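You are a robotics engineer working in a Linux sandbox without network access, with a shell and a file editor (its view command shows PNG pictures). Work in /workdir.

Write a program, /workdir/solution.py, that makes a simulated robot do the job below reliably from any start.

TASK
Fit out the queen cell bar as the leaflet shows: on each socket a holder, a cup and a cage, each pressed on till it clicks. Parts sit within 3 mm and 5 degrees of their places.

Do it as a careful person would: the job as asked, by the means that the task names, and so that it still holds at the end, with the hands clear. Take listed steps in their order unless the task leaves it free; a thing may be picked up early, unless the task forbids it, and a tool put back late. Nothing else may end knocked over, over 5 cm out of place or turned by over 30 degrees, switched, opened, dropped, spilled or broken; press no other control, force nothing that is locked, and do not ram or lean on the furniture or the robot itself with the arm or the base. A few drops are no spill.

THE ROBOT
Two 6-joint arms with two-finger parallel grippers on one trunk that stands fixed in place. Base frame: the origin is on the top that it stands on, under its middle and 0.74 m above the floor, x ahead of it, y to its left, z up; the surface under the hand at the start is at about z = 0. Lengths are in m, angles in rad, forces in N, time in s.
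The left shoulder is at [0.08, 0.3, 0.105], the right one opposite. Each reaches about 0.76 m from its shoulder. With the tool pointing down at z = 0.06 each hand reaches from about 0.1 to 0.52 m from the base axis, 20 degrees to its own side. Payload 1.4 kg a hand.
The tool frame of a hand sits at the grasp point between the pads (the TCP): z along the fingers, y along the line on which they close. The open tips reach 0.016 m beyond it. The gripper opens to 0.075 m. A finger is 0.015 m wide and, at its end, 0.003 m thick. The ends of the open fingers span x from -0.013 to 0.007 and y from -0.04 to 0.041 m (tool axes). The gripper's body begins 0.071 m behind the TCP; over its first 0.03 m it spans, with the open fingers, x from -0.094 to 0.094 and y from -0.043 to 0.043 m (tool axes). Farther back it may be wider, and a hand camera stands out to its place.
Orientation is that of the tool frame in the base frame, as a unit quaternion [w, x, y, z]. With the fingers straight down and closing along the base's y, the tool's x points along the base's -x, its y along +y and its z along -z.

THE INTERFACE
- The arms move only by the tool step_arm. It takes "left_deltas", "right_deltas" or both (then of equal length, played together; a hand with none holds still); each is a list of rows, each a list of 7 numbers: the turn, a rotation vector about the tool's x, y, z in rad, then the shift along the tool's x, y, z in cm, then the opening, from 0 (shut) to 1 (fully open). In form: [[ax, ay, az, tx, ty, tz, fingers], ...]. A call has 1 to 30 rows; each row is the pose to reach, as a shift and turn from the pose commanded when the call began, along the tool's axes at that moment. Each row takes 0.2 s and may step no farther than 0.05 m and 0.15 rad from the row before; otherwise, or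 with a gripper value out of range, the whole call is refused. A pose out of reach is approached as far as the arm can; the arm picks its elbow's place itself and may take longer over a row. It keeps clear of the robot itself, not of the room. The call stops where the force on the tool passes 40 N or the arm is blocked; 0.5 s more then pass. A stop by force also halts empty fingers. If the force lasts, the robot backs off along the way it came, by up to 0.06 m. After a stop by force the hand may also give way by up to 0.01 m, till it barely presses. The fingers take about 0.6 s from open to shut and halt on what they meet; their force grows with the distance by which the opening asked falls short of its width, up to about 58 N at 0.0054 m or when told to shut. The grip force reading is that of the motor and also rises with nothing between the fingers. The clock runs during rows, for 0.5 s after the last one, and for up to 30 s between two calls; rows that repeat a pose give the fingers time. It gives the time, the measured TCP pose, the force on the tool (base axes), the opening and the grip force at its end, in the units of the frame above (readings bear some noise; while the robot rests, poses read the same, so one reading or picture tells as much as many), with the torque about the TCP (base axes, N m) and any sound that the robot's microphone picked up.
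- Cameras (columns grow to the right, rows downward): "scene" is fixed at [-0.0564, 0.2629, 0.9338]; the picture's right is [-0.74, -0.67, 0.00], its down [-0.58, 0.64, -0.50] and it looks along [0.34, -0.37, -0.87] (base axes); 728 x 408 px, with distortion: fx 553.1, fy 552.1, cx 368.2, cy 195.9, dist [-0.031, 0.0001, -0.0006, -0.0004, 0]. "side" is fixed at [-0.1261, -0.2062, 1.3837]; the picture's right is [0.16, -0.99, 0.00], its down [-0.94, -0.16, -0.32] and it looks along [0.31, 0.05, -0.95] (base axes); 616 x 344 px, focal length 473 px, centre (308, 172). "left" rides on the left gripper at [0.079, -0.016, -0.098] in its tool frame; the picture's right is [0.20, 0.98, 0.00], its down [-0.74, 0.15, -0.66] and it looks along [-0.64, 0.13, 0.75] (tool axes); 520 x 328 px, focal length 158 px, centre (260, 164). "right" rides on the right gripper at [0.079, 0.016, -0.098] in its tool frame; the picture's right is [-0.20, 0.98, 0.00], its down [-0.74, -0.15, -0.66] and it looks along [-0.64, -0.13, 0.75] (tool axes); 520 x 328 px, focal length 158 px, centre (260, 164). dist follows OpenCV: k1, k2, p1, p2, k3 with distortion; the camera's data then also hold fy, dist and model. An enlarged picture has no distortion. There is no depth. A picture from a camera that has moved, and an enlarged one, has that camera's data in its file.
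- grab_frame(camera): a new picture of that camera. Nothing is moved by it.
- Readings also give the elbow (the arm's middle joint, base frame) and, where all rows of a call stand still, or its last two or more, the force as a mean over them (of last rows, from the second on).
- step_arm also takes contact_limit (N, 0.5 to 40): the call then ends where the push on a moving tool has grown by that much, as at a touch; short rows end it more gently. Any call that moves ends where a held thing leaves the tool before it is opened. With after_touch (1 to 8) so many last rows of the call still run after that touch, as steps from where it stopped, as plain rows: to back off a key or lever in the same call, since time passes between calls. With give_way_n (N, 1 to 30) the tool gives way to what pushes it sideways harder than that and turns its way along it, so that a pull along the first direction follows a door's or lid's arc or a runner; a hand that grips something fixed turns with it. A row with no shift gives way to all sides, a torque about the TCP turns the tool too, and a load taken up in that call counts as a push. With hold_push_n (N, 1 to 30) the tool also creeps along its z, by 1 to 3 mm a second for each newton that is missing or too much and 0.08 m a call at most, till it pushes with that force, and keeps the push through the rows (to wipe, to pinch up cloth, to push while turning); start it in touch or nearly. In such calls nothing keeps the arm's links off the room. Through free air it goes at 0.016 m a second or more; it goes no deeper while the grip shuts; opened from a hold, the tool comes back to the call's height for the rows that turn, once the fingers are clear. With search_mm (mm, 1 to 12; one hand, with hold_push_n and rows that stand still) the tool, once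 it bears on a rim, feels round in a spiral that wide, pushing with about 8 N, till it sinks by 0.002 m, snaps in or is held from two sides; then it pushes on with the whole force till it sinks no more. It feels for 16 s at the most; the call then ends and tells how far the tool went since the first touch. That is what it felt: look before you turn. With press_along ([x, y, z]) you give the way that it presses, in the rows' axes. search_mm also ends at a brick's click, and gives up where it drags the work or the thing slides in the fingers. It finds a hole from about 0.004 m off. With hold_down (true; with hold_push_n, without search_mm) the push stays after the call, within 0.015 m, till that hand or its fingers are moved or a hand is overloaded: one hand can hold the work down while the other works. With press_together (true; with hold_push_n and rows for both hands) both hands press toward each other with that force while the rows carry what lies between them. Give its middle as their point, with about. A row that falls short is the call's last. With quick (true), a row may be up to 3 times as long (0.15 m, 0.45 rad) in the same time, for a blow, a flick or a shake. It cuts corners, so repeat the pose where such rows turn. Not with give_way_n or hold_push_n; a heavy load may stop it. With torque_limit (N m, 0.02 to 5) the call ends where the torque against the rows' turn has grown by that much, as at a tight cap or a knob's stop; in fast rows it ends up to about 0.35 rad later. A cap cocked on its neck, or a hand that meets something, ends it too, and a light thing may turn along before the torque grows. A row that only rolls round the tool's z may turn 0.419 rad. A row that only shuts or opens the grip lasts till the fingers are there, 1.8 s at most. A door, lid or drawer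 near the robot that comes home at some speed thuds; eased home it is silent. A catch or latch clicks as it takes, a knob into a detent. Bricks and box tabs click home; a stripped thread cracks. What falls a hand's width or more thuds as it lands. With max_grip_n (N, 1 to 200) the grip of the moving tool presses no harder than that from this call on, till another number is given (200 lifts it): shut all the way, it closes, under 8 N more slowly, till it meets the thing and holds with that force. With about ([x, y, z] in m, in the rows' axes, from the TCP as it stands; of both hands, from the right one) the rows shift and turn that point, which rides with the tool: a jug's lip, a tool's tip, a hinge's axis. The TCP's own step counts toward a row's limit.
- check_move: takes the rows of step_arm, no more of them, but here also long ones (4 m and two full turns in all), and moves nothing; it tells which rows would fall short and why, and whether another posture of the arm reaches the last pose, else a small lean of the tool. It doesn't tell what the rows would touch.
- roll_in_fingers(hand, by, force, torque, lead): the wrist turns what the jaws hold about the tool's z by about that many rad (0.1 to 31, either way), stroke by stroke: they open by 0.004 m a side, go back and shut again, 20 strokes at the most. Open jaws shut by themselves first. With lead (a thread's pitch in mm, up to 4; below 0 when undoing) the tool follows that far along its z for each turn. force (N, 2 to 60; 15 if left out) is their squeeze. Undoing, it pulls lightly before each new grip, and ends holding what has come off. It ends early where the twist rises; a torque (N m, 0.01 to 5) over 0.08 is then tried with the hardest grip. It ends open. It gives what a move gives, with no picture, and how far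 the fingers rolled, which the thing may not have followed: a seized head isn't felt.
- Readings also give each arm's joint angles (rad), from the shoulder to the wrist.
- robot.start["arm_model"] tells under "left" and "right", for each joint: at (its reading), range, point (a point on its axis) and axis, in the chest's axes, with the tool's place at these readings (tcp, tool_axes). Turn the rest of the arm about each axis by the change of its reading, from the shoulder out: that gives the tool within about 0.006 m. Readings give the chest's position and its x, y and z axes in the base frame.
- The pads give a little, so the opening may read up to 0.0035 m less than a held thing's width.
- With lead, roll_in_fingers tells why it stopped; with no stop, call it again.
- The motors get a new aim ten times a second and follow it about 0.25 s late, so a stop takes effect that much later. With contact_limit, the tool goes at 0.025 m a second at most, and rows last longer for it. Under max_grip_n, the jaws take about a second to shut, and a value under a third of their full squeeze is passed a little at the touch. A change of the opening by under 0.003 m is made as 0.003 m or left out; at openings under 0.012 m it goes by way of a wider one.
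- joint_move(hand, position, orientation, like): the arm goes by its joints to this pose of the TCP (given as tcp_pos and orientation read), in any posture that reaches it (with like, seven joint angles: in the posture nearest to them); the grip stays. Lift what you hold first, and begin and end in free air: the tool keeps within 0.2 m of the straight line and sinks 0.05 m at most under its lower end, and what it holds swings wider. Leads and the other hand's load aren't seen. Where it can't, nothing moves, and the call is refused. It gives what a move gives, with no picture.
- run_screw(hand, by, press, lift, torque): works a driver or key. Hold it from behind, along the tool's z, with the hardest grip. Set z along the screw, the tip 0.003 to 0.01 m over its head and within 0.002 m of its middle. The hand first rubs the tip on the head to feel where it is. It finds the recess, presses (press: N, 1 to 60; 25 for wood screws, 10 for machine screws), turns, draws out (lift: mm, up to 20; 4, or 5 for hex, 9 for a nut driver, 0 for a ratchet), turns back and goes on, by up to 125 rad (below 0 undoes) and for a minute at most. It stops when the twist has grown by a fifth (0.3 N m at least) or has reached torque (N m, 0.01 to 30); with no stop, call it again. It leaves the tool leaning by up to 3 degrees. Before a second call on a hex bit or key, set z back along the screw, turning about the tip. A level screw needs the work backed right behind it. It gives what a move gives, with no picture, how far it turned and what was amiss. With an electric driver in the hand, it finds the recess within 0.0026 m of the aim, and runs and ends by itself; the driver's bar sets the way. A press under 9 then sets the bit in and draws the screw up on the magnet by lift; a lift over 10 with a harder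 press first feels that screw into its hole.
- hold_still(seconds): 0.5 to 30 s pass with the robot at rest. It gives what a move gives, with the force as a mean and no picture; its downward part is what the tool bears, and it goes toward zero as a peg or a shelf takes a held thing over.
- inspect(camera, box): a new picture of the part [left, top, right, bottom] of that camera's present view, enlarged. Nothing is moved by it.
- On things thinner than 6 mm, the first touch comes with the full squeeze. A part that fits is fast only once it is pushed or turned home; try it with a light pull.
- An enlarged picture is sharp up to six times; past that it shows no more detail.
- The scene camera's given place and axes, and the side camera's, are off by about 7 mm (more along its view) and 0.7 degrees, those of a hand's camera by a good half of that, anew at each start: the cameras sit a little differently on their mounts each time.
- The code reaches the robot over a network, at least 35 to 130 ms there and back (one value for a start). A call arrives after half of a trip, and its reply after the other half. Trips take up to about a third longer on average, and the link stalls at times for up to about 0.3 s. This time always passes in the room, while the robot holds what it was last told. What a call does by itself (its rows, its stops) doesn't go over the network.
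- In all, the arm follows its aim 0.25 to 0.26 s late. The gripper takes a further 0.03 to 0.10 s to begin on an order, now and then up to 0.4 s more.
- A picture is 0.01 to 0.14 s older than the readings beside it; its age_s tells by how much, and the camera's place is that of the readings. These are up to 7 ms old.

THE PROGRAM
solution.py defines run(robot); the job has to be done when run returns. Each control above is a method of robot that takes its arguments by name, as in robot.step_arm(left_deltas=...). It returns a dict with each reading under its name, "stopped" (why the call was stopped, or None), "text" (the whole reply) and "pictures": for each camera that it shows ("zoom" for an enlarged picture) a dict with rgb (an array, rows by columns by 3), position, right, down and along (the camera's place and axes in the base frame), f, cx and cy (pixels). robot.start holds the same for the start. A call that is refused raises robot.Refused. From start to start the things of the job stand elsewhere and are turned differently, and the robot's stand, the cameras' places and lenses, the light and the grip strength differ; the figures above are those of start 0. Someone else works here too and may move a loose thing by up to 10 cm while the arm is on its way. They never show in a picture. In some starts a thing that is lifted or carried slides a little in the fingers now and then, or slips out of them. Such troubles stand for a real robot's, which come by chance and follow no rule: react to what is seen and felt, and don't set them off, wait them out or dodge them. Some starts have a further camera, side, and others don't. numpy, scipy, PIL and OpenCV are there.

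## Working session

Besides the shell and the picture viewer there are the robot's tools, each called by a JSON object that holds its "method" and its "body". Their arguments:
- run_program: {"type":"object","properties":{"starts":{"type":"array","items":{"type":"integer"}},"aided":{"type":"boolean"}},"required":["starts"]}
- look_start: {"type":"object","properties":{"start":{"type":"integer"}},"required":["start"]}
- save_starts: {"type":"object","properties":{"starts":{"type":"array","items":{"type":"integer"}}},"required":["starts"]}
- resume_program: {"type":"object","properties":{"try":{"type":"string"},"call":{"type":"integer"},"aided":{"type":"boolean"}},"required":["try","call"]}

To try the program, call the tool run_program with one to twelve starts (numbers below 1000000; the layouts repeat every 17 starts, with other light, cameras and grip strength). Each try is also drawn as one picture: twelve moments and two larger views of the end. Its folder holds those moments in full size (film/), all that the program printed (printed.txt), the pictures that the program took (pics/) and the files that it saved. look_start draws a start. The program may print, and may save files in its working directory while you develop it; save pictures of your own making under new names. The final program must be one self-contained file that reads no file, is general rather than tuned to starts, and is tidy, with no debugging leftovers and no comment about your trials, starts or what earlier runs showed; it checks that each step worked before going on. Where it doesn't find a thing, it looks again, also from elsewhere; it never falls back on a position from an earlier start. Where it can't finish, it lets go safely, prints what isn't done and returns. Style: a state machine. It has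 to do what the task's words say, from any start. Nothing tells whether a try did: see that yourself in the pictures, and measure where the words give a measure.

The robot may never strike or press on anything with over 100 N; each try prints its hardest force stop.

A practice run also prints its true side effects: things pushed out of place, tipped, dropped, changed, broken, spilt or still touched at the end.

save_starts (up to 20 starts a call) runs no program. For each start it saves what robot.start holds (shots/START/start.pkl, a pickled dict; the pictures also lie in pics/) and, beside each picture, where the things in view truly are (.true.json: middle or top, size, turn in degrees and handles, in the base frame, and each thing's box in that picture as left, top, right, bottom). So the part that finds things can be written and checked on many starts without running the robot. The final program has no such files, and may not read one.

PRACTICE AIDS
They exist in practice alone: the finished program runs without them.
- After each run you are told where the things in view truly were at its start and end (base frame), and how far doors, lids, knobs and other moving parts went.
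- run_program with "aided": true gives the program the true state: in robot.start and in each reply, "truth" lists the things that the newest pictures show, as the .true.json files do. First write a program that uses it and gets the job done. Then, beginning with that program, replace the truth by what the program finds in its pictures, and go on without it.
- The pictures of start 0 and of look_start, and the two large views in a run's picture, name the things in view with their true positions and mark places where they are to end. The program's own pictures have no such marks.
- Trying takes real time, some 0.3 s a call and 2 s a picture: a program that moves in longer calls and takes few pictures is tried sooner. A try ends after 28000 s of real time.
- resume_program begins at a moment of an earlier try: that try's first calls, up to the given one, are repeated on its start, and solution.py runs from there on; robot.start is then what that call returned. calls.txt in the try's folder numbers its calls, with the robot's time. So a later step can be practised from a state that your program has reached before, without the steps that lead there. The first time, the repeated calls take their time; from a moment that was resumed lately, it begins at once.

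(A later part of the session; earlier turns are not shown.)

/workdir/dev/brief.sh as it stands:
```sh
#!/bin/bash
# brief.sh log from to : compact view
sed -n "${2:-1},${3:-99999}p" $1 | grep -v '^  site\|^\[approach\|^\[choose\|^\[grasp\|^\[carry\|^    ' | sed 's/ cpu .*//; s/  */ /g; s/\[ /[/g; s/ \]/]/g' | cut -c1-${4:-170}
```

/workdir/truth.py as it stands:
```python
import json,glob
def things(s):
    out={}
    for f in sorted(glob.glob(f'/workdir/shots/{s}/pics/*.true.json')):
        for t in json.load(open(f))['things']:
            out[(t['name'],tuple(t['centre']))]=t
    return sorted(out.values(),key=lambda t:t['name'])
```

```bash
cd /workdir; cat src/f_room.py src/g_planner.py; cat dev/common.py
```

```text
# ---------------------------------------------------------------- the room

def hand_spheres(chain, gap, held=None):
    """The gripper, and the part that it holds, as rows of (x, y, z, radius) in the tool frame."""
    rows = []
    for z in (0.0145, 0.006, -0.004, -0.015, -0.028, -0.045):
        r = finger_thickness(z) / 2
        rows += [(x, side * (gap / 2 + r), z, r)
                 for x in np.linspace(0.007 - r, finger_back(z) + 1.4 * r, 3) for side in (-1, 1)]
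    rows += [(x, y, -0.071, 0.010) for x in (0.0, -0.03, -0.06, -0.09) for y in (-0.036, 0.0, 0.036)]
    rows += [(x, y, -0.092, 0.018) for x in (-0.008, -0.08) for y in (-0.026, 0.026)]
    rows += [(-0.044, 0.0, z, 0.036) for z in (-0.105, -0.135, -0.165)]
    camera = np.array([0.087, np.sign(chain.given_mount[0][1]) * 0.017, -0.107])
    rows += [(*camera, 0.025), (0.05, camera[1] / 2, -0.115, 0.022), (0.015, 0.0, -0.115, 0.022)]
    if held:
        ends = np.linspace(-1, 1, 4) * (held.kind.length / 2 - 0.7 * held.kind.radius)
        rows += [(*(held.centre + held.axis * end), held.kind.radius) for end in ends]
    return np.array(rows)


def cylinder(start, end, radius, overhang=0.0):
    return np.r_[(start + end) / 2, unit(end - start), np.linalg.norm(end - start) / 2 + overhang, radius]


def cylinder_distance(points, cylinders):
    """Signed distance from each point to the nearest of these cylinders."""
    if not len(cylinders):
        return np.ones(points.shape[:-1])
    cylinders, flat = np.array(cylinders, np.float32), points.reshape(-1, 3).astype(np.float32)
    centres, axes = cylinders[:, :3], cylinders[:, 3:6]
    along = axes @ flat.T - (centres * axes).sum(1)[:, None]
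    square = (flat ** 2).sum(1) - 2 * centres @ flat.T + (centres ** 2).sum(1)[:, None]
    radial = np.sqrt(np.maximum(square - along ** 2, 0)) - cylinders[:, 7:]
    return corner_distance(radial, np.abs(along) - cylinders[:, 6:7]).min(0).reshape(points.shape[:-1])


def corner_distance(a, b):
    """Signed distance to a body from the distances to two of its faces that meet at right angles."""
    return np.sqrt(np.maximum(a, 0) ** 2 + np.maximum(b, 0) ** 2) + np.minimum(np.maximum(a, b), 0)


class Room:
    """The bar with what is on it, the loose parts, and all else that the arms keep clear of."""

    LOW = 0.022        # height of the cradle and of other flat things
    LEAN = 1.9         # how steeply the leaflet rises behind its foot
    VOXEL = 0.01

    def __init__(self, arms):
        self.arms, self.loose = arms, []
        self.filled = np.zeros(len(Bar.SOCKETS), int)     # how many parts each socket bears

    def chart(self, free, bar):
        """Take the bar's place, and the obstacles from the cells that were seen to be table."""
        self.bar_axes = spun(np.arctan2(bar.axes[1, 0], bar.axes[0, 0]), 2)
        self.sockets = np.r_[bar.centre[:2], Bar.TOP] + np.outer(Bar.SOCKETS, self.bar_axes[:, 0])
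        cells = Plan.points(0.0)
        off_bar = np.abs((cells - bar.centre) @ self.bar_axes)[..., :2] - Bar.CRADLE
        blocked = ((free < 0.5) & (off_bar.max(-1) > 0.006)).astype(np.uint8)
        for part in self.loose:
            Plan.draw(blocked, part.centre, part.axis * part.kind.length / 2, part.kind.radius + 0.008, 0)
        blocked = cv2.morphologyEx(blocked, cv2.MORPH_OPEN, Plan.disc(0.007))
        low = (blocked > 0) | (off_bar.max(-1) < 0)
        self.low = (ndimage.distance_transform_edt(~low) - ndimage.distance_transform_edt(low)) * Plan.CELL

        # What is bulky is tall. Walls go on beside the robot; all else rises from its near edge.
        tall = cv2.morphologyEx(blocked, cv2.MORPH_OPEN, np.ones((33, 33))) > 0
        near = Plan.cell(np.array([0.26, 0.0]))[0]
        tall[:near] = tall[near]
        heights, height = np.zeros(Plan.SHAPE), tall[0] * 1.0
        for row in range(Plan.SHAPE[0]):
            heights[row] = height = (height + self.LEAN * Plan.CELL) * tall[row]
        stride = int(self.VOXEL / Plan.CELL + 0.5)
        heights = ndimage.maximum_filter(heights, (1, 21))[::stride, ::stride]
        self.tall = ndimage.distance_transform_edt(heights[..., None] <= np.arange(55) * self.VOXEL) * self.VOXEL

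    def part_on(self, socket, kind):
        return Part(kind, self.sockets[socket] + UP * (kind.seat - Bar.TOP), UP)

    def fitted(self):
        """All that stands on the bar."""
        return [self.part_on(k, kind) for k, count in enumerate(self.filled) for kind in KINDS[:count] or (STUD,)]

    def fixtures(self, arm, socket):
        """The robot's own body, and the stacks on all sockets but the given one."""
        cylinders = [cylinder(np.array([-0.012, 0.0, 0.0]), np.array([-0.012, 0.0, 0.8]), 0.04),
                     cylinder(np.array([0.005, -0.3, 0.035]), np.array([0.005, 0.3, 0.035]), 0.025)]
        for other in self.arms:
            cylinders.append(cylinder(other.chain.base, other.chain.base + UP * 0.15, 0.043))
            if other is not arm:
                tcp, _, joints, _ = other.chain.true_frames(other.home)
                cylinders += [cylinder(joints[1], joints[2], 0.04, 0.03), cylinder(joints[2], joints[3], 0.045, 0.03),
                              cylinder(joints[3], tcp, 0.1, 0.02)]
        for k, count in enumerate(self.filled):
            top = ((STUD,) + KINDS)[count]
            if k != socket:
                cylinders.append(cylinder(self.sockets[k], self.part_on(k, top).centre + UP * top.length / 2, 0.0115))
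        return cylinders

    def distances(self, points, fixtures, ignore=None):
        """From points to the firm things, and to the loose and the low ones."""
        voxels = np.moveaxis(points - np.r_[Plan.CORNER, 0], -1, 0) / self.VOXEL
        firm = ndimage.map_coordinates(self.tall, voxels, order=1, mode="nearest") - 0.008
        parts = [part.cylinder for part in self.loose if part is not ignore]
        low = corner_distance(self.low[Plan.cell(points)], points[..., 2] - self.LOW)
        return np.minimum(firm, cylinder_distance(points, fixtures)), np.minimum(low, cylinder_distance(points, parts))

    def clearances(self, arm, postures, spheres, ignore=None, socket=None):
        """For each posture: the arm's distance to the table, to firm things and to loose ones."""
        fixtures, results = self.fixtures(arm, socket), [np.zeros((3, 0))]
        radii = np.r_[spheres[:, 3], 0.04, 0.04, 0.035, 0.035, 0.04]
        for first in range(0, len(postures), 100):
            p, R, joints, _ = arm.chain.true_frames(postures[first:first + 100])
            hand = p[:, None] + spheres[:, :3] @ R.swapaxes(1, 2)
            links = np.array([[0, 0, 1], [0, 1, 0], [1 / 3, 2 / 3, 0], [2 / 3, 1 / 3, 0], [1, 0, 0]]) @ joints[:, 2:5]
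            points = np.concatenate([hand, links], 1)
            firm, loose = self.distances(points, fixtures, ignore)
            upper, offsets = (joints[:, 2] - joints[:, 1])[:, None], hand - joints[:, 1:2]
            share = np.clip((offsets * upper).sum(-1, keepdims=True) / (upper ** 2).sum(-1, keepdims=True), 0, 1)
            own = np.linalg.norm(offsets - share * upper, axis=-1) - 0.035
            firm[:, :len(spheres)] = np.minimum(firm[:, :len(spheres)], own)
            results.append((np.array([points[..., 2], firm, loose]) - radii).min(-1))
        return np.hstack(results)

    def route(self, arm, goal, spheres):
        """Postures between which the arm goes straight by its joints to goal; None if there is no way."""
        ends = np.array([arm.q, goal])
        at_ends = self.clearances(arm, ends, spheres).min(0)
        weights = np.array([0.35, 0.35, 0.3, 0.2, 0.18, 0.09])     # m of travel for a rad

        def length(a, b):
            return np.linalg.norm((a - b) * weights, axis=-1)

        def safe(a, b, margin):
            steps = np.linspace(0, 1, int(length(a, b).max() / 0.015) + 3)[:, None, None]
            postures = (a + (b - a) * steps).reshape(-1, 6)
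            needed = np.minimum((at_ends[:, None] - 0.004 + 0.25 * length(postures, ends[:, None])).min(0), margin)
            return (self.clearances(arm, postures, spheres).min(0) > needed).reshape(len(steps), -1).all(0)

        if safe(ends[:1], ends[1:], 0.022)[0]:
            return [goal]
        for margin, spread in ((0.022, 0.2), (0.015, 0.35), (0.008, 0.5)):
            stops = []
            for end in ends:
                near = end + RANDOM.normal(0, spread, (250, 6)) * [0.7, 1, 1, 1, 0.7, 1] * RANDOM.uniform(0.4, 1.4, (250, 1))
                near = near[arm.chain.slack(near) > 0.03]
                room = self.clearances(arm, near, spheres).min(0)
                near = near[np.argsort(length(near, end) - 2.5 * np.minimum(room, 0.06))[:30]]
                stops.append(np.vstack([end, near[safe(end[None], near, margin)]]))
            a, b = np.repeat(stops[0], len(stops[1]), 0), np.tile(stops[1], (len(stops[0]), 1))
            order = np.argsort(length(ends[0], a) + length(a, b) + length(b, goal))
            for batch in (order[:10], order[10:40], RANDOM.permutation(order[40:])[:80]):
                good = batch[safe(a[batch], b[batch], margin)] if len(batch) else []
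                if len(good):
                    return [a[good[0]], b[good[0]], goal]
        return None


# ---------------------------------------------------------------- choosing picks and puts

BEARINGS = np.arange(24) * np.pi / 12
TILTS = np.radians([0, 15, -15, 30, -28, 44, -38])
TURNING_TILT = TILTS[5]      # a part taken like this is stood up by tilting the tool the other way
HOVER = 0.045


class Stance:
    """A pose of one arm's tool that is approached from straight above."""

    def __init__(self, arm, p, R, gap, cost, socket=None):
        self.arm, self.p, self.R, self.gap, self.cost, self.socket = arm, p, R, gap, cost, socket

    @property
    def rise(self):
        return HOVER if self.socket is None else 0.03

    def posture(self, height):
        return self.arm.chain.readings_for(self.p + UP * height, self.R)

    def hover(self):
        return self.posture(self.rise)


def grasp_point(kind, centre, axis, R, gap, offset=0.0):
    """Where the TCP goes to take a part with the tool's axes at R.

    A lying part is taken offset from its middle, toward the camera.
    """
    x, y = R[..., 0], R[..., 1]
    down = unit(y * y[..., 2:] - UP)
    slope = (down * x).sum(-1)
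    pad = np.interp(slope, [-0.57, 0, 0.57], [-0.004, 0.0005, 0.006])
    corner = np.maximum((0.007 - pad) * slope, (-0.005 - pad) * slope)
    lying = np.minimum(kind.radius - kind.tips[1], kind.radius - 0.0005 - (gap / 2 + 0.002) * np.abs(y[..., 2]))
    depth = np.where(is_standing(axis), kind.length / 2 - kind.tips[0], lying) - corner
    along = axis * (np.sign((axis * x).sum(-1)) * offset * ~is_standing(axis))[..., None]
    return centre + along + down * depth[..., None] - x * pad[..., None] - R[..., 2] * 0.0165


def tilt_for(held, pitch):
    """The tool's tilt at which a held part leans by pitch from upright toward the camera."""
    return wrapped(pitch - np.arctan2(held.axis[0], -held.axis[2]))


class Planner:
    """Finds the cheapest next move for one kind of part, in the room as it is now.

    A part goes onto its socket from a standing start, so one that lies is first stood up on a
    free spot; one that can't be stood up as it lies is first laid down another way.
    """

    STEP = 3.0       # what one more pick and put costs

    def __init__(self, room, kind, shunned, tries):
        self.room, self.kind, self.shunned = room, kind, shunned
        self.gap = 2 * kind.radius + 0.012
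        self.sockets = np.flatnonzero(room.filled == KINDS.index(kind))
        self.reluctance = 4 * self.STEP * (tries[self.sockets] - tries[self.sockets].min())
        grid = np.mgrid[0.11:0.48:0.028, -0.62:0.62:0.028, 0.008:0.009].reshape(3, -1).T
        space = np.minimum(*room.distances(grid, room.fixtures(room.arms[0], None)))
        self.spots = grid[space > 0.022 + kind.length / 3] * [1, 1, 0]
        self.detour = 2.0 * np.linalg.norm(self.spots[:, None] - room.sockets[self.sockets], axis=-1).min(1)

    def rate(self, arm, p, R, gap, rise=HOVER, ignore=None, socket=None):
        """The cost of each of these poses, from what it comes near; infinite where it can't be taken."""
        postures = arm.chain.readings_for(np.array([p, p + UP * rise]), R)
        slack = arm.chain.slack(postures).min(0)
        cost, reached = np.full(len(p), np.inf), slack > 0.035
        spheres = hand_spheres(arm.chain, gap)
        table, firm, loose = self.room.clearances(arm, postures[0, reached], spheres, ignore, socket)
        cost[reached] = (ramp(slack[reached], 0.2, 0.03) + 1.5 * ramp(firm, 0.02, 0) + ramp(loose, 0.007, 0)
                         + 8 * ramp(loose, 0, -0.006) + np.where((table > -0.001) & (firm > 0) & (loose > -0.008), 0, np.inf))
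        for other, posture, barred in self.shunned:
            if other is arm:
                distance = np.linalg.norm(postures[1, reached] - posture, axis=1)
                cost[reached] += (np.where(distance < 0.07, np.inf, np.exp(-(distance / 0.3) ** 2)) if barred
                                  else 3 * np.exp(-(distance / 0.2) ** 2))
        return cost

    def insertion(self, arm, held):
        """The best way to press a held part onto a socket."""
        tilt, best = tilt_for(held, 0.0), Stance(arm, None, None, None, np.inf)
        if not TILTS.min() - 0.1 < tilt < TILTS.max() or abs(held.axis[1]) > 0.1:
            return best
        R = tool_axes(BEARINGS, tilt)
        view = 0.6 * np.abs(heading(BEARINGS) @ self.room.bar_axes[:, 0])
        stances = []
        for socket, reluctance in zip(self.sockets, self.reluctance):
            p = self.room.part_on(socket, self.kind).centre - R @ held.centre
            cost = self.rate(arm, p, R, self.gap, 0.03, socket=socket) + view + 12 * max(abs(tilt) - 0.07, 0)
            stances.append(Stance(arm, p[cost.argmin()], R[cost.argmin()], self.gap, cost.min() + reluctance, socket))
        best = min(stances, key=lambda stance: stance.cost)
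        if self.kind is CAGE and best.cost < np.inf:      # it may have to be tried on every socket
            costs = np.array([stance.cost for stance in stances])[self.reluctance == 0]
            best.cost += np.minimum(np.maximum(costs - best.cost, 0), self.STEP).mean()
        return best

    def usual_grip(self, axis, tilt):
        part, R = Part(self.kind, np.zeros(3), axis), tool_axes(0.0, tilt)
        return part.in_tool(grasp_point(self.kind, part.centre, axis, R, self.gap, self.kind.offsets[0]), R)

    def over_spots(self, arm, held, tilt, spots):
        """Poses, by spot and bearing, in which a held part rests on the table; and their costs."""
        R = tool_axes(BEARINGS, tilt)
        p = spots[:, None] + UP * self.kind.lowest(R[0] @ held.axis) - R @ held.centre
        spheres = hand_spheres(arm.chain, self.gap)
        short = max(0.0, (spheres[:, 3] - spheres[:, :3] @ R[0, 2]).max() - p[0, 0, 2])
        p[..., 2] += short
        cost = self.rate(arm, p.reshape(-1, 3), np.tile(R, (len(spots), 1, 1)), self.gap).reshape(p.shape[:2])
        return p, R, cost + (150 * short if short < 0.007 else np.inf)

    @cached_property
    def from_standing(self):
        """What it costs to fit a part that stands on each spot."""
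        costs = []
        for arm in self.room.arms:
            grips = [self.usual_grip(UP, tilt) for tilt in TILTS]
            fits = np.array([self.insertion(arm, grip).cost for grip in grips])
            picks = {k: self.over_spots(arm, grips[k], TILTS[k], self.spots)[2].min(1) + abs(TILTS[k])
                     for k in np.argsort(fits)[:1 if fits[0] < 2 else 3] if fits[k] < np.inf}
            if picks:
                costs.append(np.min([pick + fits[k] for k, pick in picks.items()], 0))
                if 0 not in picks:
                    costs.append(self.over_spots(arm, grips[0], 0.0, self.spots)[2].min(1) + self.STEP + costs[-1].min())
        return np.min(costs + [np.full(len(self.spots), np.inf)], 0) + self.detour

    @cached_property
    def from_lying(self):
        """The same for a part that lies on each spot with its top toward each bearing."""
        grip = self.usual_grip(heading(0.0), TURNING_TILT)
        return np.min([self.over_spots(arm, grip, TURNING_TILT, self.spots)[2] + TURNING_TILT
                       + self.standing_up(arm, grip).cost for arm in self.room.arms], 0) + self.detour[:, None]

    def best_spot(self, arm, held, tilt, ahead):
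        """The best put on the table at this tilt, given the cost ahead by spot and bearing."""
        best = Stance(arm, None, None, self.gap, np.inf)
        order = np.argsort(ahead.min(1))
        for first in range(0, len(order), 30):
            spots = order[first:first + 30]
            if ahead[spots[0]].min() + self.STEP + 0.3 >= best.cost:
                break
            p, R, cost = self.over_spots(arm, held, tilt, self.spots[spots])
            cost += ahead[spots] + self.STEP
            spot, bearing = np.unravel_index(cost.argmin(), cost.shape)
            if cost.min() < best.cost:
                best = Stance(arm, p[spot, bearing], R[bearing], self.gap, cost.min())
        return best

    def standing_tilt(self, held):
        """The tilt at which to stand a held part on the table, and how far from upright it is then."""
        tilt = np.clip(tilt_for(held, 0.0), self.kind.least_tilt, TURNING_TILT)
        return tilt, angle_between(tool_axes(0.0, tilt) @ held.axis, UP)

    def standing_up(self, arm, held):
        tilt, lean = self.standing_tilt(held)
        if lean > self.kind.most_lean:
            return Stance(arm, None, None, None, np.inf)
        return self.best_spot(arm, held, tilt, self.from_standing[:, None] + 3 * lean)

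    def laying_down(self, arm, held):
        tilts = np.radians(np.arange(-38, 45, 2))
        slopes = np.abs((tool_axes(0.0, tilts) @ held.axis)[:, 2])
        k = np.argmin(slopes + 0.02 * np.abs(tilts))
        if slopes[k] > 0.45:
            return Stance(arm, None, None, None, np.inf)
        axis = tool_axes(0.0, tilts[k]) @ held.axis
        turn = int(np.rint(np.arctan2(axis[1], axis[0]) / BEARINGS[1]))
        return self.best_spot(arm, held, tilts[k], np.roll(self.from_lying, -turn, 1))

    def put(self, arm, held, may_insert=True):
        """The best place for a held part; its cost includes all that is still to do with the part."""
        best = self.insertion(arm, held) if may_insert else Stance(arm, None, None, None, np.inf)
        for steps, way in enumerate((self.standing_up, self.laying_down), 1):
            if best.cost > steps * self.STEP and len(self.spots):
                best = min(best, way(arm, held), key=lambda stance: stance.cost)
        return best

    def grasps(self, arm, part):
        """The ways in which an arm can take a part, the cheapest for each way of holding it."""
        kind, toward = self.kind, np.arctan2(part.axis[1], part.axis[0])
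        if is_standing(part.axis):
            families = [(BEARINGS, 2 * kind.radius, 0.0, 0.0, [0.0])]
        else:
            leans = np.radians([0, 10, -10, 18, -18])
            families = [([toward + turn], 2 * kind.radius, offset, 0.6 * (k > 0), leans)
                        for turn in (0, np.pi) for k, offset in enumerate(kind.offsets)]
            if kind is CUP:
                families.append(([toward + np.pi / 2, toward - np.pi / 2], kind.length, 0.0, 1.5, [0.0]))
        stances = []
        for bearings, width, offset, extra, leans in families:
            bearing, lean, tilt = (a.ravel() for a in np.meshgrid(bearings, leans, TILTS))
            R = Rotation.from_rotvec(np.outer(lean, part.axis)).as_matrix() @ tool_axes(bearing, tilt)
            for gap, narrow in ((width + 0.012, 0.0), (width + 0.006, 0.7)):
                p = grasp_point(kind, part.centre, part.axis, R, gap, offset * np.where((tilt > 0.6) | (kind is CAGE), 1, 0))
                cost = self.rate(arm, p, R, gap, ignore=part) + np.maximum(tilt, -2 * tilt)
                cost += np.abs(lean) * 0.05 / kind.radius
                for k in np.arange(len(TILTS)) + len(TILTS) * cost.reshape(-1, len(TILTS)).argmin(0):
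                    if cost[k] < np.inf:
                        stances.append(Stance(arm, p[k], R[k], gap, cost[k] + extra + narrow))
        return stances

    def least_ahead(self, held):
        """A lower bound on what put() costs."""
        tilt, lean = self.standing_tilt(held)
        if lean > self.kind.most_lean:
            return 2 * self.STEP + 1.2
        return min(12 * max(abs(tilt) + lean - 0.07, 0), self.STEP + 0.3 + 3 * lean)

    def pick(self, parts, active):
        """(part, stance) of the best pick, or None; the arm that is out already is preferred."""
        options = []
        for part in parts:
            for arm in self.room.arms:
                for stance in self.grasps(arm, part):
                    stance.cost += 0.5 * (arm is not active) + np.linalg.norm(stance.p - arm.pose()[0])
                    held = part.in_tool(stance.p, stance.R)
                    options.append((stance.cost + self.least_ahead(held), part, stance, held))
        best, least, known = None, np.inf, {}
        for bound, part, stance, held in sorted(options, key=lambda option: option[0]):
            if bound + 0.5 > least:
                break
            key = (stance.arm.side, *np.rint(held.axis * 8), np.rint(held.centre @ held.axis / 0.008))
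            if key not in known:
                known[key] = self.put(stance.arm, held).cost
            if stance.cost + known[key] < least:
                best, least = (part, stance), stance.cost + known[key]
        return best
import sys,pickle,time,glob,json; sys.path.insert(0,'/workdir')
from mont import mont
from truth import things
for _f in sorted(glob.glob('/workdir/src/*.py')): exec(compile(open(_f).read(),_f,'exec'))
np.set_printoptions(precision=2,suppress=True,linewidth=200)
def load_survey(s):
    d=pickle.load(open(f'/workdir/runs/007_start{s}/log.pkl','rb'));st=pickle.load(open(f'/workdir/shots/{s}/start.pkl','rb'))
    chains={h:Chain(d['model'][h],np.array(d['chest']),st['pictures'][h]) for h in('right','left')}
    views=[];gv={}
    for h,ch in chains.items():
        white=white_of([st['pictures'][h]['rgb']]+[L['pic']['rgb'] for L in d['log'] if L['hand']==h])
        for L in d['log']:
            if L['hand']!=h: continue
            q=np.array(L['r'][h+'_joint angles'])[Chain.JOINTS]
            views.append(View(L['pic'],white,ch,ch.readings_of(L['pic'],q),np.clip((L['q']-q)/[.003,.008,.01,.008,.008,.008],-1,1),0.))
        gv[h]=[View(p,white,ch,ch.readings_of(p,np.array(r[h+'_joint angles'])[Chain.JOINTS]),0.,r[h+'_finger_gap']) for r,p in d['grip'][h][:2]]
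    return chains,views,gv
def draw(view,items,scale=1,crop=None):
    im=np.clip(view.layer('rgb'),0,255).astype(np.uint8)[:,:,::-1]
    im=cv2.resize(im,None,fx=scale,fy=scale,interpolation=cv2.INTER_CUBIC);U=[]
    for it in items:
        _,uv,n=visible_edges(view,*it);U.append(uv)
        for u in uv: cv2.circle(im,tuple(int(round(x)) for x in (u+.5)*scale-.5),0 if scale<2 else 1,(255,0,255),-1)
    if crop:
        c=((view.project(items[0][1])[0]+.5)*scale).astype(int);im=np.pad(im,((crop,crop),(crop,crop),(0,0)));c=np.clip(c,0,np.array(im.shape[1::-1])-2*crop)
        im=im[c[1]:c[1]+2*crop,c[0]:c[0]+2*crop]
    return np.ascontiguousarray(im)
exec(open('/workdir/exp/base.py').read())
def bgr(v): return np.ascontiguousarray(np.clip(v.layer('rgb'),0,255).astype(np.uint8)[:,:,::-1])
def sheet(run,sel=None,cols=3,scale=1,out='/workdir/v/a.png'):
    d=load(run+'/state.pkl');ims=[]
    for i,(tag,v,k,c,A) in enumerate(d['pics']):
        if sel is not None and i not in sel: continue
        im=draw(v,[(Bar(k) if isinstance(k,int) else {x.name:x for x in KINDS}[k],c,A)])
        cv2.putText(im,'%d %s'%(i,tag),(5,15),0,.5,(0,255,255),1);ims.append(im)
    mont(ims,out,cols,scale);return d
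class FakeRobot:
    def __init__(s,n): s.start=pickle.load(open(f'/workdir/shots/{n}/start.pkl','rb'))
def trace(*a): pass
KN={k.name:k for k in KINDS}
def load_room(s):
    d=pickle.load(open(f'/workdir/dev/room{s}.pkl','rb'));arms=[Arm(FakeRobot(s),h) for h in('right','left')]
    for a in arms: a.chain.__dict__.update(d['chains'][a.side]);a.q=a.home.copy()
    room=Room(arms);room.loose=[Part(KN[n],c,a) for n,c,a in d['parts']]
    class B: centre,axes=d['bar']
    room.chart(d['free'].astype(np.float32),B);return room
def desc(st):
    x=st.R[:,0];z=st.R[:,2];y=st.R[:,1];b=np.cross(UP,y)
    return '%s p%s b%.0f t%.0f l%.0f g%.0f c%.1f s%s'%(st.arm.side[0],np.rint(st.p*1e3),np.degrees(np.arctan2(b[1],b[0]))%360,-np.degrees(np.arcsin(x[2])),np.degrees(np.arcsin(y[2])),st.gap*1e3,st.cost,st.socket)
```

```bash
cd /workdir; grep -n '^\[' runs/017_start1/log.txt | awk '{print $1,$2,$3,$10,$11,$12,$13,$14,$15}' | grep -v 'choose\|approach\|grasp\|carry' | head -120
```

```text
1:[survey] call 0 filled [0 0 0 0 0]
33:[align] call 153 filled [0 0 0 0 0]
44:[press] call 168 filled [0 0 0 0 0]
53:[release] call 184 filled [0 0 0 0 0]
70:[align] call 230 filled [1 0 0 0 0]
78:[press] call 249 filled [1 0 0 0 0]
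87:[release] call 263 filled [1 0 0 0 0]
104:[align] call 306 filled [1 1 0 0 0]
112:[press] call 315 filled [1 1 0 0 0]
121:[release] call 329 filled [1 1 0 0 0]
151:[set_down] call 395 filled [1 1 1 0 0]
166:[set_down] call 463 filled [1 1 1 0 0]
187:[recover] call 533 filled [1 1 1 0 0]
196:[align] call 554 filled [1 1 1 0 0]
204:[press] call 569 filled [1 1 1 0 0]
214:[release] call 587 filled [1 1 1 0 0]
222:[recover] call 602 filled [1 1 1 0 1]
240:[align] call 649 filled [1 1 1 0 1]
248:[press] call 660 filled [1 1 1 0 1]
257:[release] call 676 filled [1 1 1 0 1]
279:[set_down] call 736 filled [1 1 1 1 1]
301:[align] call 794 filled [1 1 1 1 1]
310:[press] call 807 filled [1 1 1 1 1]
319:[withdraw] call 827 filled [1 1 1 1 1]
327:[set_down] call 840 filled [1 1 1 1 1]
365:[align] call 925 filled [1 1 1 1 1]
382:[press] call 958 filled [1 1 1 1 1]
391:[withdraw] call 974 filled [1 1 1 1 1]
407:[set_down] call 1000 filled [1 1 1 1 1]
423:[align] call 1061 filled [1 1 1 1 1]
431:[press] call 1070 filled [1 1 1 1 1]
440:[release] call 1086 filled [1 1 1 1 1]
466:[set_down] call 1165 filled [1 1 2 1 1]
501:[set_down] call 1287 filled [1 1 2 1 1]
517:[align] call 1342 filled [1 1 2 1 1]
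525:[press] call 1353 filled [1 1 2 1 1]
534:[recover] call 1370 filled [1 1 2 1 1]
538:[recover] call 1380 filled [1 1 2 1 1]
541:[search] call 1387 filled [1 1 2 1 1]
569:[set_down] call 1556 filled [1 1 2 1 1]
589:[set_down] call 1632 filled [1 1 2 1 1]
612:[align] call 1702 filled [1 1 2 1 1]
624:[set_down] call 1715 filled [1 1 2 1 1]
640:[align] call 1774 filled [1 1 2 1 1]
645:[align] call 1783 filled [1 1 2 1 1]
650:[align] call 1792 filled [1 1 2 1 1]
655:[align] call 1799 filled [1 1 2 1 1]
666:[set_down] call 1816 filled [1 1 2 1 1]
689:[align] call 1887 filled [1 1 2 1 1]
705:[set_down] call 1905 filled [1 1 2 1 1]
732:[set_down] call 1982 filled [1 1 2 1 1]
734:[recover] call 1985 filled [1 1 2 1 1]
737:[search] call 1992 filled [1 1 2 1 1]
763:[align] call 2142 filled [1 1 2 1 1]
777:[align] call 2166 filled [1 1 2 1 1]
784:[align] call 2175 filled [1 1 2 1 1]
789:[align] call 2182 filled [1 1 2 1 1]
805:[align] call 2204 filled [1 1 2 1 1]
811:[align] call 2211 filled [1 1 2 1 1]
827:[set_down] call 2233 filled [1 1 2 1 1]
850:[align] call 2313 filled [1 1 2 1 1]
861:[set_down] call 2330 filled [1 1 2 1 1]
883:[set_down] call 2395 filled [1 1 2 1 1]
912:[align] call 2476 filled [1 1 2 1 1]
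917:[align] call 2484 filled [1 1 2 1 1]
931:[set_down] call 2504 filled [1 1 2 1 1]
955:[set_down] call 2587 filled [1 1 2 1 1]
988:[set_down] call 2667 filled [1 1 2 1 1]
1016:[align] call 2751 filled [1 1 2 1 1]
1023:[align] call 2760 filled [1 1 2 1 1]
1029:[align] call 2772 filled [1 1 2 1 1]
1035:[set_down] call 2781 filled [1 1 2 1 1]
1068:[align] call 2856 filled [1 1 2 1 1]
1074:[align] call 2862 filled [1 1 2 1 1]
1085:[set_down] call 2880 filled [1 1 2 1 1]
1103:[set_down] call 2940 filled [1 1 2 1 1]
1118:[search] call 2990 filled [1 1 2 1 1]
1147:[set_down] call 3162 filled [1 1 2 1 1]
1173:[align] call 3262 filled [1 1 2 1 1]
1178:[align] call 3268 filled [1 1 2 1 1]
1183:[align] call 3279 filled [1 1 2 1 1]
1189:[align] call 3290 filled [1 1 2 1 1]
1194:[align] call 3301 filled [1 1 2 1 1]
1199:[align] call 3307 filled [1 1 2 1 1]
1204:[align] call 3314 filled [1 1 2 1 1]
1210:[align] call 3325 filled [1 1 2 1 1]
1215:[set_down] call 3335 filled [1 1 2 1 1]
1284:[set_down] call 3510 filled [1 1 2 1 1]
1432:[set_down] call 3786 filled [1 1 2 1 1]
1453:[set_down] call 3865 filled [1 1 2 1 1]
1491:[set_down] call 3955 filled [1 1 2 1 1]
1528:[align] call 4050 filled [1 1 2 1 1]
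1533:[align] call 4060 filled [1 1 2 1 1]
1539:[align] call 4071 filled [1 1 2 1 1]
1545:[align] call 4080 filled [1 1 2 1 1]
1550:[align] call 4088 filled [1 1 2 1 1]
1555:[align] call 4098 filled [1 1 2 1 1]
1565:[align] call 4117 filled [1 1 2 1 1]
1580:[align] call 4137 filled [1 1 2 1 1]
1591:[align] call 4151 filled [1 1 2 1 1]
1607:[search] call 4175 filled [1 1 2 1 1]
1609:[recover] call 4176 filled [1 1 2 1 1]
1611:[search] call 4183 filled [1 1 2 1 1]
1631:[finish] call 4338 filled [1 1 2 1 1]
```

```bash
cd /workdir; bash dev/brief.sh runs/017_start1/log.txt 505 545 220; echo; bash dev/brief.sh runs/017_start1/log.txt 180 226 200;  grep -h -A1 'feel' runs/017_start*/log.txt | cut -c1-330 | head -60
```

```text
 seen #195 [306.84 -114.99 7.63] moved [1.02 -1.67 0.43] turned 0 ev 1.00 was 1.50 face [21.72 4.25] TRUE-est [-1.59 -4.23 -0.63] tilt 0
 follow #196 sup 1.00 n 112 [307.8 -114.57 7.34] tool [-0.82 0.63 37.83] gamma 0.0 side -0.0 gap 23.8 TRUE-est [-2.56 -4.66 -0.34] tilt 0
 follow #197 sup 0.88 n 112 [308.1 -114.42 7.04] tool [0.38 -0.29 17.34] gamma -0.4 side 0.1 gap 23.8 TRUE-est [-2.85 -4.8 -0.04] tilt 0
 follow #198 sup 0.82 n 112 [308.15 -114.53 6.88] tool [0.26 -0.29 17.5] gamma -0.4 side 0.1 gap 23.8 TRUE-est [-2.91 -4.7 0.12] tilt 0
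 grip True 0.0108 want [0.5 0. 16.8] seen [1.22 0.36 17.63]
 held #199 sup 0.56 n 52 [307.51 -113.2 51.56] tool [1.63 0.05 17.09] gamma -4.0 side -0.1 gap 10.8 TRUE-est [-1.26 -5.03 0.44] tilt 1
 SLID [0.41 0.05 -0.54] 3.2709
 PLAN cup [1.63 0.05 17.09] [-0.07 -0. -1.] r p[246. -67. 62.] b180 t4 l0 g24 c0.0 s0
 held #200 sup 0.53 n 51 [246.01 -68.15 75.22] tool [1.63 0.08 17.11] gamma -4.1 side -0.2 gap 10.8 TRUE-est [1.24 -2.07 -0.22] tilt 3
[align] call 1342 t 1048
 held #202 sup 0.49 n 51 [244.54 -65.65 62.18] tool [1.61 0.09 17.11] gamma -4.0 side -0.2 gap 10.8 TRUE-est [0.71 -2.57 -0.18] tilt 3
 >align cup miss [0.35 -2.25 17.19] centre [0.37 -2.27 17.19] tilt 0.8 cam [-1. 0.] TRUE [-0. -2. 17.] tilt 3
 held #204 sup 0.51 n 51 [244.39 -65.37 53.55] tool [1.6 0.09 17.1] gamma -3.9 side -0.2 gap 10.8 TRUE-est [0.86 -2.85 -0.55] tilt 4
 >align cup miss [0.26 -2.15 8.74] centre [0.26 -2.21 8.74] tilt 1.0 cam [-1. 0.01] TRUE [-0. -2. 8.] tilt 4
[press] call 1353 t 1054
 touch [0. -2.02 -2.51 -2.53] [3.5, 2.1, 10.6]
 >touched by readings [0.33 -2.54 6.21] cup miss [-0.27 -2.3 6.41] centre [-0.28 -2.37 6.41] tilt 0.9 cam [-1. 0.01] TRUE [-0. -2. 6.] tilt 4
 push 10.0000 [-0.2 -3.39 5.4] [1.4, 0.2, 12.0] 0
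 push 15.0000 [0.59 -3.39 5.12] [-0.3, 1.3, 17.7] 0
 >on rim by readings [0.59 -3.39 5.12] cup miss [-0.39 -2.08 5.91] centre [-0.41 -2.11 5.91] tilt 0.9 cam [-1. 0.01] TRUE [-0. -2. 5.] tilt 4
 * step_arm heard: snap stopped in row 2 (right hand): it sank and bears again, or is held from two sides; the commanded pose is now the measured one
[recover] call 1370 t 1078
 PLAN cup [1.63 0.05 17.09] [-0.07 -0. -1.] r p[248. -291. 62.] b180 t4 l0 g24 c0.0 s4
 * joint_move heard: thud stopped (right hand): the held thing left the tool; the commanded pose is now the measured one
[recover] call 1380 t 1086
 LOST 0.0000
[search] call 1387 t 1093
bar [246.62 -179.35 24.88] offset [-10.25 -1.78 0.] true [235. -180. 24.] Counter({'cage': 4, 'cup': 4})

 grip True 0.0224 want [0.5 0. 10.7] seen [1.53 1.37 10.26]
 held #70 sup 0.31 n 162 [170.58 -109.91 57.41] tool [1.47 -0.26 8.51] gamma 4.7 side -0.1 gap 22.4 TRUE-est [-5.34 -2.31 -4.41] tilt 0
 held2 #71 sup 0.57 n 44 [170.41 -109.71 56.78] tool [1.3 -0.47 9.14] gamma 47.2 side 0.2 gap 22.4 TRUE-est [-5.17 -2.52 -3.78] tilt 0
 SLID [-0.23 -0.47 -1.12] 46.6414
 PLAN holder [1.3 -0.47 9.14] [0.73 0. -0.68] r p[163. -374. 16.] b60 t-38 l0 g36 c3.7 sNone
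REFUSED joint_move it found no way there; nothing moved
[recover] call 533 t 414
 PLAN holder [1.3 -0.47 9.14] [0.73 0. -0.68] r p[360. -222. 16.] b285 t-38 l0 g36 c3.7 sNone
 held #72 sup 0.25 n 158 [362.58 -229.4 55.95] tool [1.43 -0.65 9.12] gamma 47.1 side 0.3 gap 22.4 TRUE-est [-6.33 -1.83 -2.95] tilt 37
 held2 #73 sup 0.93 n 55 [361.45 -228.78 54.41] tool [-0.2 0.29 9.81] gamma -0.4 side -0.6 gap 22.4 TRUE-est [-5.2 -2.44 -1.41] tilt 37
 SLID [-1.5 0.76 0.66] 47.5568
 PLAN holder [-0.2 0.29 9.81] [-0.01 -0.01 -1.] r p[247. -292. 45.] b180 t0 l0 g36 c0.1 s4
 held #74 sup 0.61 n 168 [247.4 -290.79 64.57] tool [-0.16 0.26 9.76] gamma 1.3 side -0.7 gap 22.4 TRUE-est [-3.15 0.57 -2.57] tilt 2
[align] call 554 t 430
 held #76 sup 0.60 n 168 [249.05 -288.7 55.04] tool [-0.06 0.28 9.57] gamma 1.4 side -0.6 gap 22.4 TRUE-est [-2.81 0.48 -3.04] tilt 2
 >align holder miss [-0.07 2.7 19.09] centre [-0.08 2.71 19.09] tilt 0.7 cam [-1. -0.] TRUE [1. 2. 17.] tilt 2
 held #78 sup 0.56 n 170 [249.09 -288.41 44.97] tool [-0.05 0.32 9.54] gamma 1.4 side -0.5 gap 22.4 TRUE-est [-2.85 0.19 -2.97] tilt 1
 >align holder miss [-0.04 2.27 9.08] centre [0.01 2.28 9.08] tilt 0.8 cam [-1. -0.01] TRUE [1. 2. 7.] tilt 1
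[press] call 569 t 440
 touch [0. -0.64 -2.37 -2.66 -4.15] [2.2, -0.7, 11.5]
 >touched by readings [-1.19 1.19 5.02] holder miss [-1.14 0.41 5.64] centre [-1.09 0.45 5.64] tilt 0.9 cam [-1. -0.01] TRUE [-0. 1. 4.] tilt 2
 push 10 [-0.71 1.59 4.94] [1.4, -1.8, 11.4] 0
 push 15 [-1.19 1.56 3.58] [0.4, -1.2, 15.0] 0
 * joint_move heard: snap None
 push 20 [-0.77 1.59 0.87] [1.1, -0.7, 20.9] 1
 >clicked by readings [-0.77 1.59 0.87] holder miss [-1.17 0.31 2.13] centre [-1.09 0.36 2.13] tilt 1.0 cam [-1. -0.01] TRUE [-0. 1. 0.] tilt 2
[release] call 587 t 455
 seated #83 sup 0.75 n 208 [247.76 -289.76 36.95] tool [0.97 0.49 44.68] gamma 0.4 side -1.3 gap 35.6 TRUE-est [-2.52 0.53 -1.95] tilt 1
 >seated holder miss [-0.47 0.19 1.69] cam [-1. -0.01] TRUE [-0. 1. 0.] tilt 1
 PLAN holder [164.62 -201.46 11.75] [0.25 -0.97 0.] r p[167. -210. 20.] b285 t44 l0 g36 c0.9 sNone
REFUSED joint_move it found no way there; nothing moved
[recover] call 602 t 467
 PLAN holder [164.62 -201.46 11.75] [0.25 -0.97 0.] r p[168. -210. 21.] b285 t43 l10 g36 c2.9 sNone
 seen #84 [165.8 -213.63 11.23] moved [1.18 -12.17 -0.52] turned 89 ev 1.00 was 1.50 face [2.92 1.93] TRUE-est [-3.55 4.41 -3.23] tilt 0
  feel time_s: 377.2
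left_tcp_pos: [0.2271, -0.129, 0.0592]
--
  feel time_s: 495.5
left_tcp_pos: [0.2732, 0.301, 0.1622]
--
  feel time_s: 1087.7
left_tcp_pos: [0.2755, 0.3024, 0.1602]
```

```bash
cd /workdir; grep -n '  \* \|felt\|REFUSED' runs/017_start{0,4,7}/log.txt | grep -v 'heard: snap None' | cut -c1-250; cat exp/e1.py; n=$(grep -n '^\[regrip' runs/017_start0/log.txt | head -1 | cut -d: -f1); bash dev/brief.sh runs/017_start0/log.txt $((n-42)) $((n+40)) 210
```

```text
runs/017_start0/log.txt:159:  felt [-1.15  2.73  5.14] [2.2, -3.6, 13.6] 0
runs/017_start4/log.txt:227:  felt [-0.63  3.06  7.06] [-3.0, -3.6, 9.0] 0
runs/017_start4/log.txt:262:REFUSED joint_move it found no way there; nothing moved
runs/017_start4/log.txt:263:REFUSED joint_move it found no way there; nothing moved
runs/017_start4/log.txt:264:REFUSED joint_move it found no way there; nothing moved
runs/017_start4/log.txt:265:REFUSED joint_move it found no way there; nothing moved
runs/017_start4/log.txt:267:REFUSED joint_move it found no way there; nothing moved
runs/017_start4/log.txt:268:REFUSED joint_move it found no way there; nothing moved
runs/017_start4/log.txt:269:REFUSED joint_move it found no way there; nothing moved
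runs/017_start4/log.txt:517:  felt [-4.74 -1.11  3.63] [-2.7, 1.7, 9.8] 0
runs/017_start7/log.txt:753:  * joint_move  stopped (left hand): the force on the tool passed its limit at 40 N (the readings are from after the stop); the commanded pose is now the measured one
ERRORS = {2: (2.0, 0, 0), 4: (0, 2.5, 0), 7: (1.8, 0, 0), 9: (0, -2.2, 0), 12: (-2, 0, 0), 14: (0, 2.5, 0)}
 follow #133 sup 0.72 n 210 [281.13 -393.17 8.56] tool [-0.13 -0.03 32.74] gamma 0.0 side 0.1 gap 35.4 TRUE-est [-7.29 0.55 -0.56] tilt 0
 follow #134 sup 0.69 n 217 [281.23 -394.1 8.02] tool [-1.23 0.48 11.93] gamma 0.6 side 0.2 gap 35.4 TRUE-est [-7.38 1.48 -0.02] tilt 0
 follow #135 sup 0.76 n 217 [281.97 -392.92 8.37] tool [1.1 -0.09 10.64] gamma 0.2 side 0.3 gap 35.4 TRUE-est [-8.13 0.29 -0.37] tilt 0
 grip True 0.0224 want [0.5 0. 10.7] seen [2.11 0. 10.66]
 held #136 sup 0.68 n 167 [282.67 -392.96 54.87] tool [1.76 0.42 9.38] gamma 0.8 side 0.3 gap 22.4 TRUE-est [-7.82 -0.66 -1.87] tilt 0
 PLAN holder [2.11 0. 10.66] [0.01 0. -1.] r p[226. -292. 46.] b135 t-0 l0 g36 c0.5 s4
 held #137 sup 0.31 n 166 [223.55 -290.28 64.22] tool [2. -0.5 11.25] gamma 0.9 side 0.0 gap 22.4 TRUE-est [-0.71 -0.35 -1.22] tilt 1
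 held2 #138 sup 0.31 n 166 [223.55 -290.28 64.22] tool [2. -0.5 11.25] gamma 0.9 side 0.0 gap 22.4 TRUE-est [-0.71 -0.35 -1.22] tilt 1
[align] call 880 t 772
 held #140 sup 0.27 n 166 [223.6 -288.99 54.25] tool [2.01 -0.52 11.23] gamma 0.9 side -0.0 gap 22.4 TRUE-est [-1.76 -0.64 -1.25] tilt 1
 held2 #141 sup 0.46 n 50 [224.78 -289.48 49.87] tool [0.82 -0.04 15.6] gamma 47.3 side 0.3 gap 22.4 TRUE-est [-2.93 -0.15 3.13] tilt 1
 SLID [-1.29 -0.04 4.94] 46.9614
 >align holder miss [3.86 -4.24 16.41] centre [-0.26 -0.08 13.86] tilt 47.0 cam [-0.71 0.71] TRUE [-1. 0. 18.] tilt 1
 held #143 sup 0.22 n 166 [229.92 -294.08 40.08] tool [1.57 0.18 14.42] gamma 47.7 side 0.5 gap 22.4 TRUE-est [-2.07 -0.54 0.92] tilt 47
 held2 #144 sup 0.50 n 62 [229. -294.56 31.49] tool [-4.31 -0.86 20.69] gamma -1.3 side 0.3 gap 22.4 TRUE-est [-1.15 -0.06 9.51] tilt 47
 SLID [-5.12 -0.82 5.09] 48.5796
 >align holder miss [-1.52 0.54 -2.05] centre [2.65 -3.52 -4.56] tilt 47.0 cam [-0.51 0.49] TRUE [5. -5. 6.] tilt 47
 held #146 sup 0.28 n 181 [225.68 -290.68 45.68] tool [-4.25 -0.9 20.54] gamma -1.6 side -0.2 gap 22.4 TRUE-est [-5.84 4.05 8.32] tilt 0
 held2 #147 sup 0.48 n 179 [224.84 -289.68 48.] tool [-2.99 -0.8 18.2] gamma -6.7 side 0.2 gap 22.4 TRUE-est [-4.99 3.05 6.] tilt 0
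 SLID [1.32 0.07 -2.5] 5.3613
 >align holder miss [-0.78 0.12 11.89] centre [-0.21 -0.41 11.86] tilt 5.2 cam [-0.7 0.71] TRUE [-3. 3. 19.] tilt 0
 held #149 sup 0.39 n 181 [224.82 -288.72 46.62] tool [-2.88 -0.69 17.81] gamma -6.4 side 0.0 gap 22.4 TRUE-est [-4.97 3.1 4.38] tilt 5
 held2 #150 sup 0.39 n 181 [224.82 -288.72 46.62] tool [-2.88 -0.69 17.81] gamma -6.4 side 0.0 gap 22.4 TRUE-est [-4.97 3.1 4.38] tilt 5
 >align holder miss [-0.24 0.15 9.95] centre [-0.18 0.11 9.95] tilt 0.7 cam [-0.7 0.71] TRUE [-3. 4. 16.] tilt 5
[press] call 919 t 806
 touch [0. -3.86 -6.6 -9.68 -10.18 -10.18] [1.5, 0.6, 10.5]
 >touched by readings [-0.25 -0.27 -0.22] holder miss [-0.17 0.21 0.37] centre [-0.08 0.17 0.37] tilt 0.2 cam [-0.7 0.71] TRUE [-3. 4. 7.] tilt 5
 push 10 [-0.9 -0.46 -0.72] [0.3, 0.2, 13.7] 0
 push 15 [-1.74 0.75 -3.14] [0.4, -1.2, 14.3] 0
 push 20 [-3.57 0.45 -5.97] [0.3, -0.4, 21.0] 0
 push 25 [-5.44 0.32 -7.87] [0.3, -0.7, 26.4] 0
 push 30 [-5.4 0.47 -8.28] [0.3, -2.1, 31.8] 0
 >no click by readings [-5.4 0.47 -8.28] holder miss [-5.71 0.89 -8.62] centre [-5.45 0.86 -8.62] tilt 1.9 cam [-0.7 0.71] TRUE [-4. 5. 4.] tilt 22
[regrip] call 943 t 829
[press] call 953 t 841
 touch [0. -0.44 -0.86 -1.14] [0.4, -0.4, 12.7]
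 >touched by readings [0.35 0.02 1.06] holder miss [-0.85 1.34 1.71] centre [-0.86 1.31 1.71] tilt 0.4 cam [-0.71 0.71] TRUE [-4. 4. 4.] tilt 22
 push 10 [-0.5 0.03 0.3] [-0.8, 0.0, 15.3] 0
 push 15 [-0.89 0.07 -0.15] [0.7, -0.6, 19.2] 0
 push 20 [-0.98 -0.29 -0.99] [-0.6, 0.0, 22.0] 0
 push 25 [-3.53 -0.02 -2.96] [0.9, 0.0, 26.4] 0
 push 30 [-3.29 -0.36 -3.79] [-1.1, -0.6, 31.2] 0
 >no click by readings [-3.29 -0.36 -3.79] holder miss [-3.39 0.28 -3.85] centre [-3.28 0.27 -3.85] tilt 1.1 cam [-0.71 0.71] TRUE [-4. 4. 4.] tilt 22
[regrip] call 973 t 859
[press] call 977 t 866
 touch [0. -0.48 -0.55 -0.91] [1.0, -1.4, 13.9]
 >touched by readings [0.61 0.52 1.01] holder miss [-0.33 1.27 2.34] centre [-0.37 1.23 2.34] tilt 0.7 cam [-0.71 0.71] TRUE [-3. 4. 6.] tilt 33
 push 10 [-0.25 0.35 0.22] [0.3, -0.8, 13.1] 0
 push 15 [-0.32 0.36 -0.02] [-0.4, -1.1, 18.4] 0
 push 20 [-0.88 -0.41 -1.01] [-0.3, -0.8, 23.0] 0
 push 25 [-2.49 0.09 -2.78] [1.7, -1.4, 26.7] 0
 push 30 [-3.14 -0.21 -3.69] [1.4, -0.3, 31.5] 0
 >no click by readings [-3.14 -0.21 -3.69] holder miss [-3.22 0.24 -3.96] centre [-3.1 0.22 -3.96] tilt 1.1 cam [-0.71 0.71] TRUE [-4. 4. 5.] tilt 33
[regrip] call 997 t 884
[release] call 997 t 884
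 seated #159 sup 0.11 n 211 [224.05 -288.94 36.07] tool [2.63 -1.91 46.33] gamma -0.8 side 0.9 gap 35.4 TRUE-est [-5.21 31.32 -4.07] tilt 180
 >seated holder miss [-0.85 0.46 0.65] cam [-0.71 0.71] TRUE [-4. 32. -3.] tilt 180
 PLAN cup [394.1 -279.62 4.91] [-0.65 0.76 -0.] r p[387. -272. 16.] b131 t44 l0 g24 c0.9 sNone
 seen #160 [395.16 -275.59 3.5] moved [1.06 4.04 -1.41] turned 1 ev 1.00 was 0.40 face [23.42 2.33] TRUE-est [-1.31 -4.04 2.5] tilt 90
 follow #161 sup 0.94 n 86 [396.19 -275.64 2.97] tool [13.94 0.62 32.58] gamma 46.3 side 0.1 gap 23.9 TRUE-est [-2.35 -3.99 3.03] tilt 90
 touch [0. -1.84 -5.17 -6.43 -6.7] [-0.4, 2.4, 7.7]
 follow #162 sup 0.88 n 86 [396.08 -274.53 2.91] tool [-0.06 -1.4 15.09] gamma 46.0 side 0.3 gap 23.9 TRUE-est [-2.24 -5.09 3.09] tilt 90
 follow #163 sup 0.86 n 85 [396.04 -274.54 2.98] tool [-0.23 -0.99 15.34] gamma 46.0 side 0.4 gap 23.8 TRUE-est [-2.19 -5.08 3.02] tilt 90
 grip False 0.0003 want [0.34 0. 15.68] seen [-0.08 0.74 15.64]
 PLAN cup [384.79 70.39 5.52] [0.55 0.84 0.03] l p[391. 79. 17.] b57 t44 l0 g24 c1.6 sNone
```

```bash
cd /workdir; grep -n -B1 'grip False' runs/017_start*/log.txt | cut -c1-230 | sed 's/  */ /g; s/runs.017_//'; grep -c 'grip True' runs/017_start*/log.txt; tail -n 25 runs/017_start0/printed.txt
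```

```text
start0/log.txt-398- follow #163 sup 0.86 n 85 [ 396.04 -274.54 2.98] tool [-0.23 -0.99 15.34] gamma 46.0 side 0.4 gap 23.8 TRUE-est [-2.19 -5.08 3.02] tilt 90
start0/log.txt:399: grip False 0.0003 want [ 0.34 0. 15.68] seen [-0.08 0.74 15.64]
--
start0/log.txt-1033- follow #405 sup 0.35 n 86 [164.18 -65.91 10.02] tool [-3.1 0.44 17.51] gamma 45.2 side 0.1 gap 23.8 TRUE-est [ 0.67 4.29 -4.02] tilt 90
start0/log.txt:1034: grip False 0.0238 want [ 0.35 -0. 15.69] seen [-3.1 0.44 17.51]
--
start1/log.txt-474- follow #184 sup 0.04 n 112 [166.34 -3.04 11.17] tool [ 2.75 1.18 16.13] gamma -0.0 side -0.1 gap 23.8 TRUE-est [-2.1 3.82 -4.17] tilt 74
start1/log.txt:475: grip False 0.0238 want [ 0.5 0. 16.8] seen [ 2.75 1.18 16.13]
--
start1/log.txt-1629- follow #596 sup 0.72 n 86 [536.08 118.26 2.08] tool [ 2.89 2.13 17.9 ] gamma 46.6 side -0.5 gap 24.0 TRUE-est [-2.84 -6.48 3.92] tilt 90
start1/log.txt:1630: grip False 0.0000 want [ 3.17 0. 18.61] seen [ 2.82 -2.14 19.49]
--
start4/log.txt-783- follow #318 sup 0.44 n 95 [279.88 -88.18 14.85] tool [ 0.75 2.58 12.45] gamma -51.5 side -0.2 gap 23.8 TRUE-est [-2.89 -3.5 -8.85] tilt 90
start4/log.txt:784: grip False 0.0238 want [-1.18 -0. 12.89] seen [ 0.75 2.58 12.45]
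--
start4/log.txt-790- follow #320 sup 0.06 n 86 [ 284.04 -197.09 5.53] tool [16.64 0.51 31.29] gamma 46.2 side -0.6 gap 23.8 TRUE-est [ 4.95 -1.59 0.47] tilt 90
start4/log.txt:791: grip False 0.0238 want [ 0.34 0. 15.68] seen [16.64 0.51 31.29]
--
start4/log.txt-1465- follow #591 sup 0.09 n 112 [ 280.02 -294.45 9.44] tool [ 2.39 0.22 17.87] gamma -0.0 side 0.4 gap 24.0 TRUE-est [ 2.96 -5.23 -0.44] tilt 34
start4/log.txt:1466: grip False 0.0240 want [ 0.5 0. 16.8] seen [ 2.39 0.22 17.87]
--
start4/log.txt-1540- follow #618 sup 0.59 n 116 [280.63 -88.91 10.79] tool [-1.7 0.09 14.27] gamma -50.5 side 0.3 gap 24.0 TRUE-est [-3.64 -2.77 -4.79] tilt 90
start4/log.txt:1541: grip False 0.0000 want [-2.54 -0. 14.63] seen [-4.58 -1.45 15.74]
--
start7/log.txt-788- follow #296 sup 0.06 n 112 [298.65 306.62 10.47] tool [-4.38 -1.11 16.33] gamma -0.3 side 0.0 gap 24.1 TRUE-est [ 0.85 0.73 -3.47] tilt 73
start7/log.txt:789: grip False 0.0241 want [ 0.5 0. 16.8] seen [-4.38 -1.11 16.33]
--
start7/log.txt-818- follow #301 sup 0.29 n 86 [422.25 193.6 4.09] tool [ 7.47 -0.77 5.34] gamma 44.3 side 1.6 gap 24.1 TRUE-est [10.25 10.75 1.91] tilt 90
start7/log.txt:819: grip False 0.0241 want [ 0.41 -0. 15.75] seen [ 7.47 -0.77 5.34]
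runs/017_start0/log.txt:39
runs/017_start1/log.txt:36
runs/017_start4/log.txt:37
runs/017_start7/log.txt:28
Not done: the holder on socket 5 didn't click.
Not done: no cup on sockets [1, 2, 3, 4, 5].
Not done: no cage on sockets [1, 2, 3, 4, 5].
END [1 1 1 1 1] {'survey': 1, 'choose': 1001, 'approach': 71, 'grasp': 41, 'carry': 121, 'align': 10, 'press': 9, 'release': 5, 'withdraw': 5, 'set_down': 34, 'regrip': 3, 'search': 3}
```

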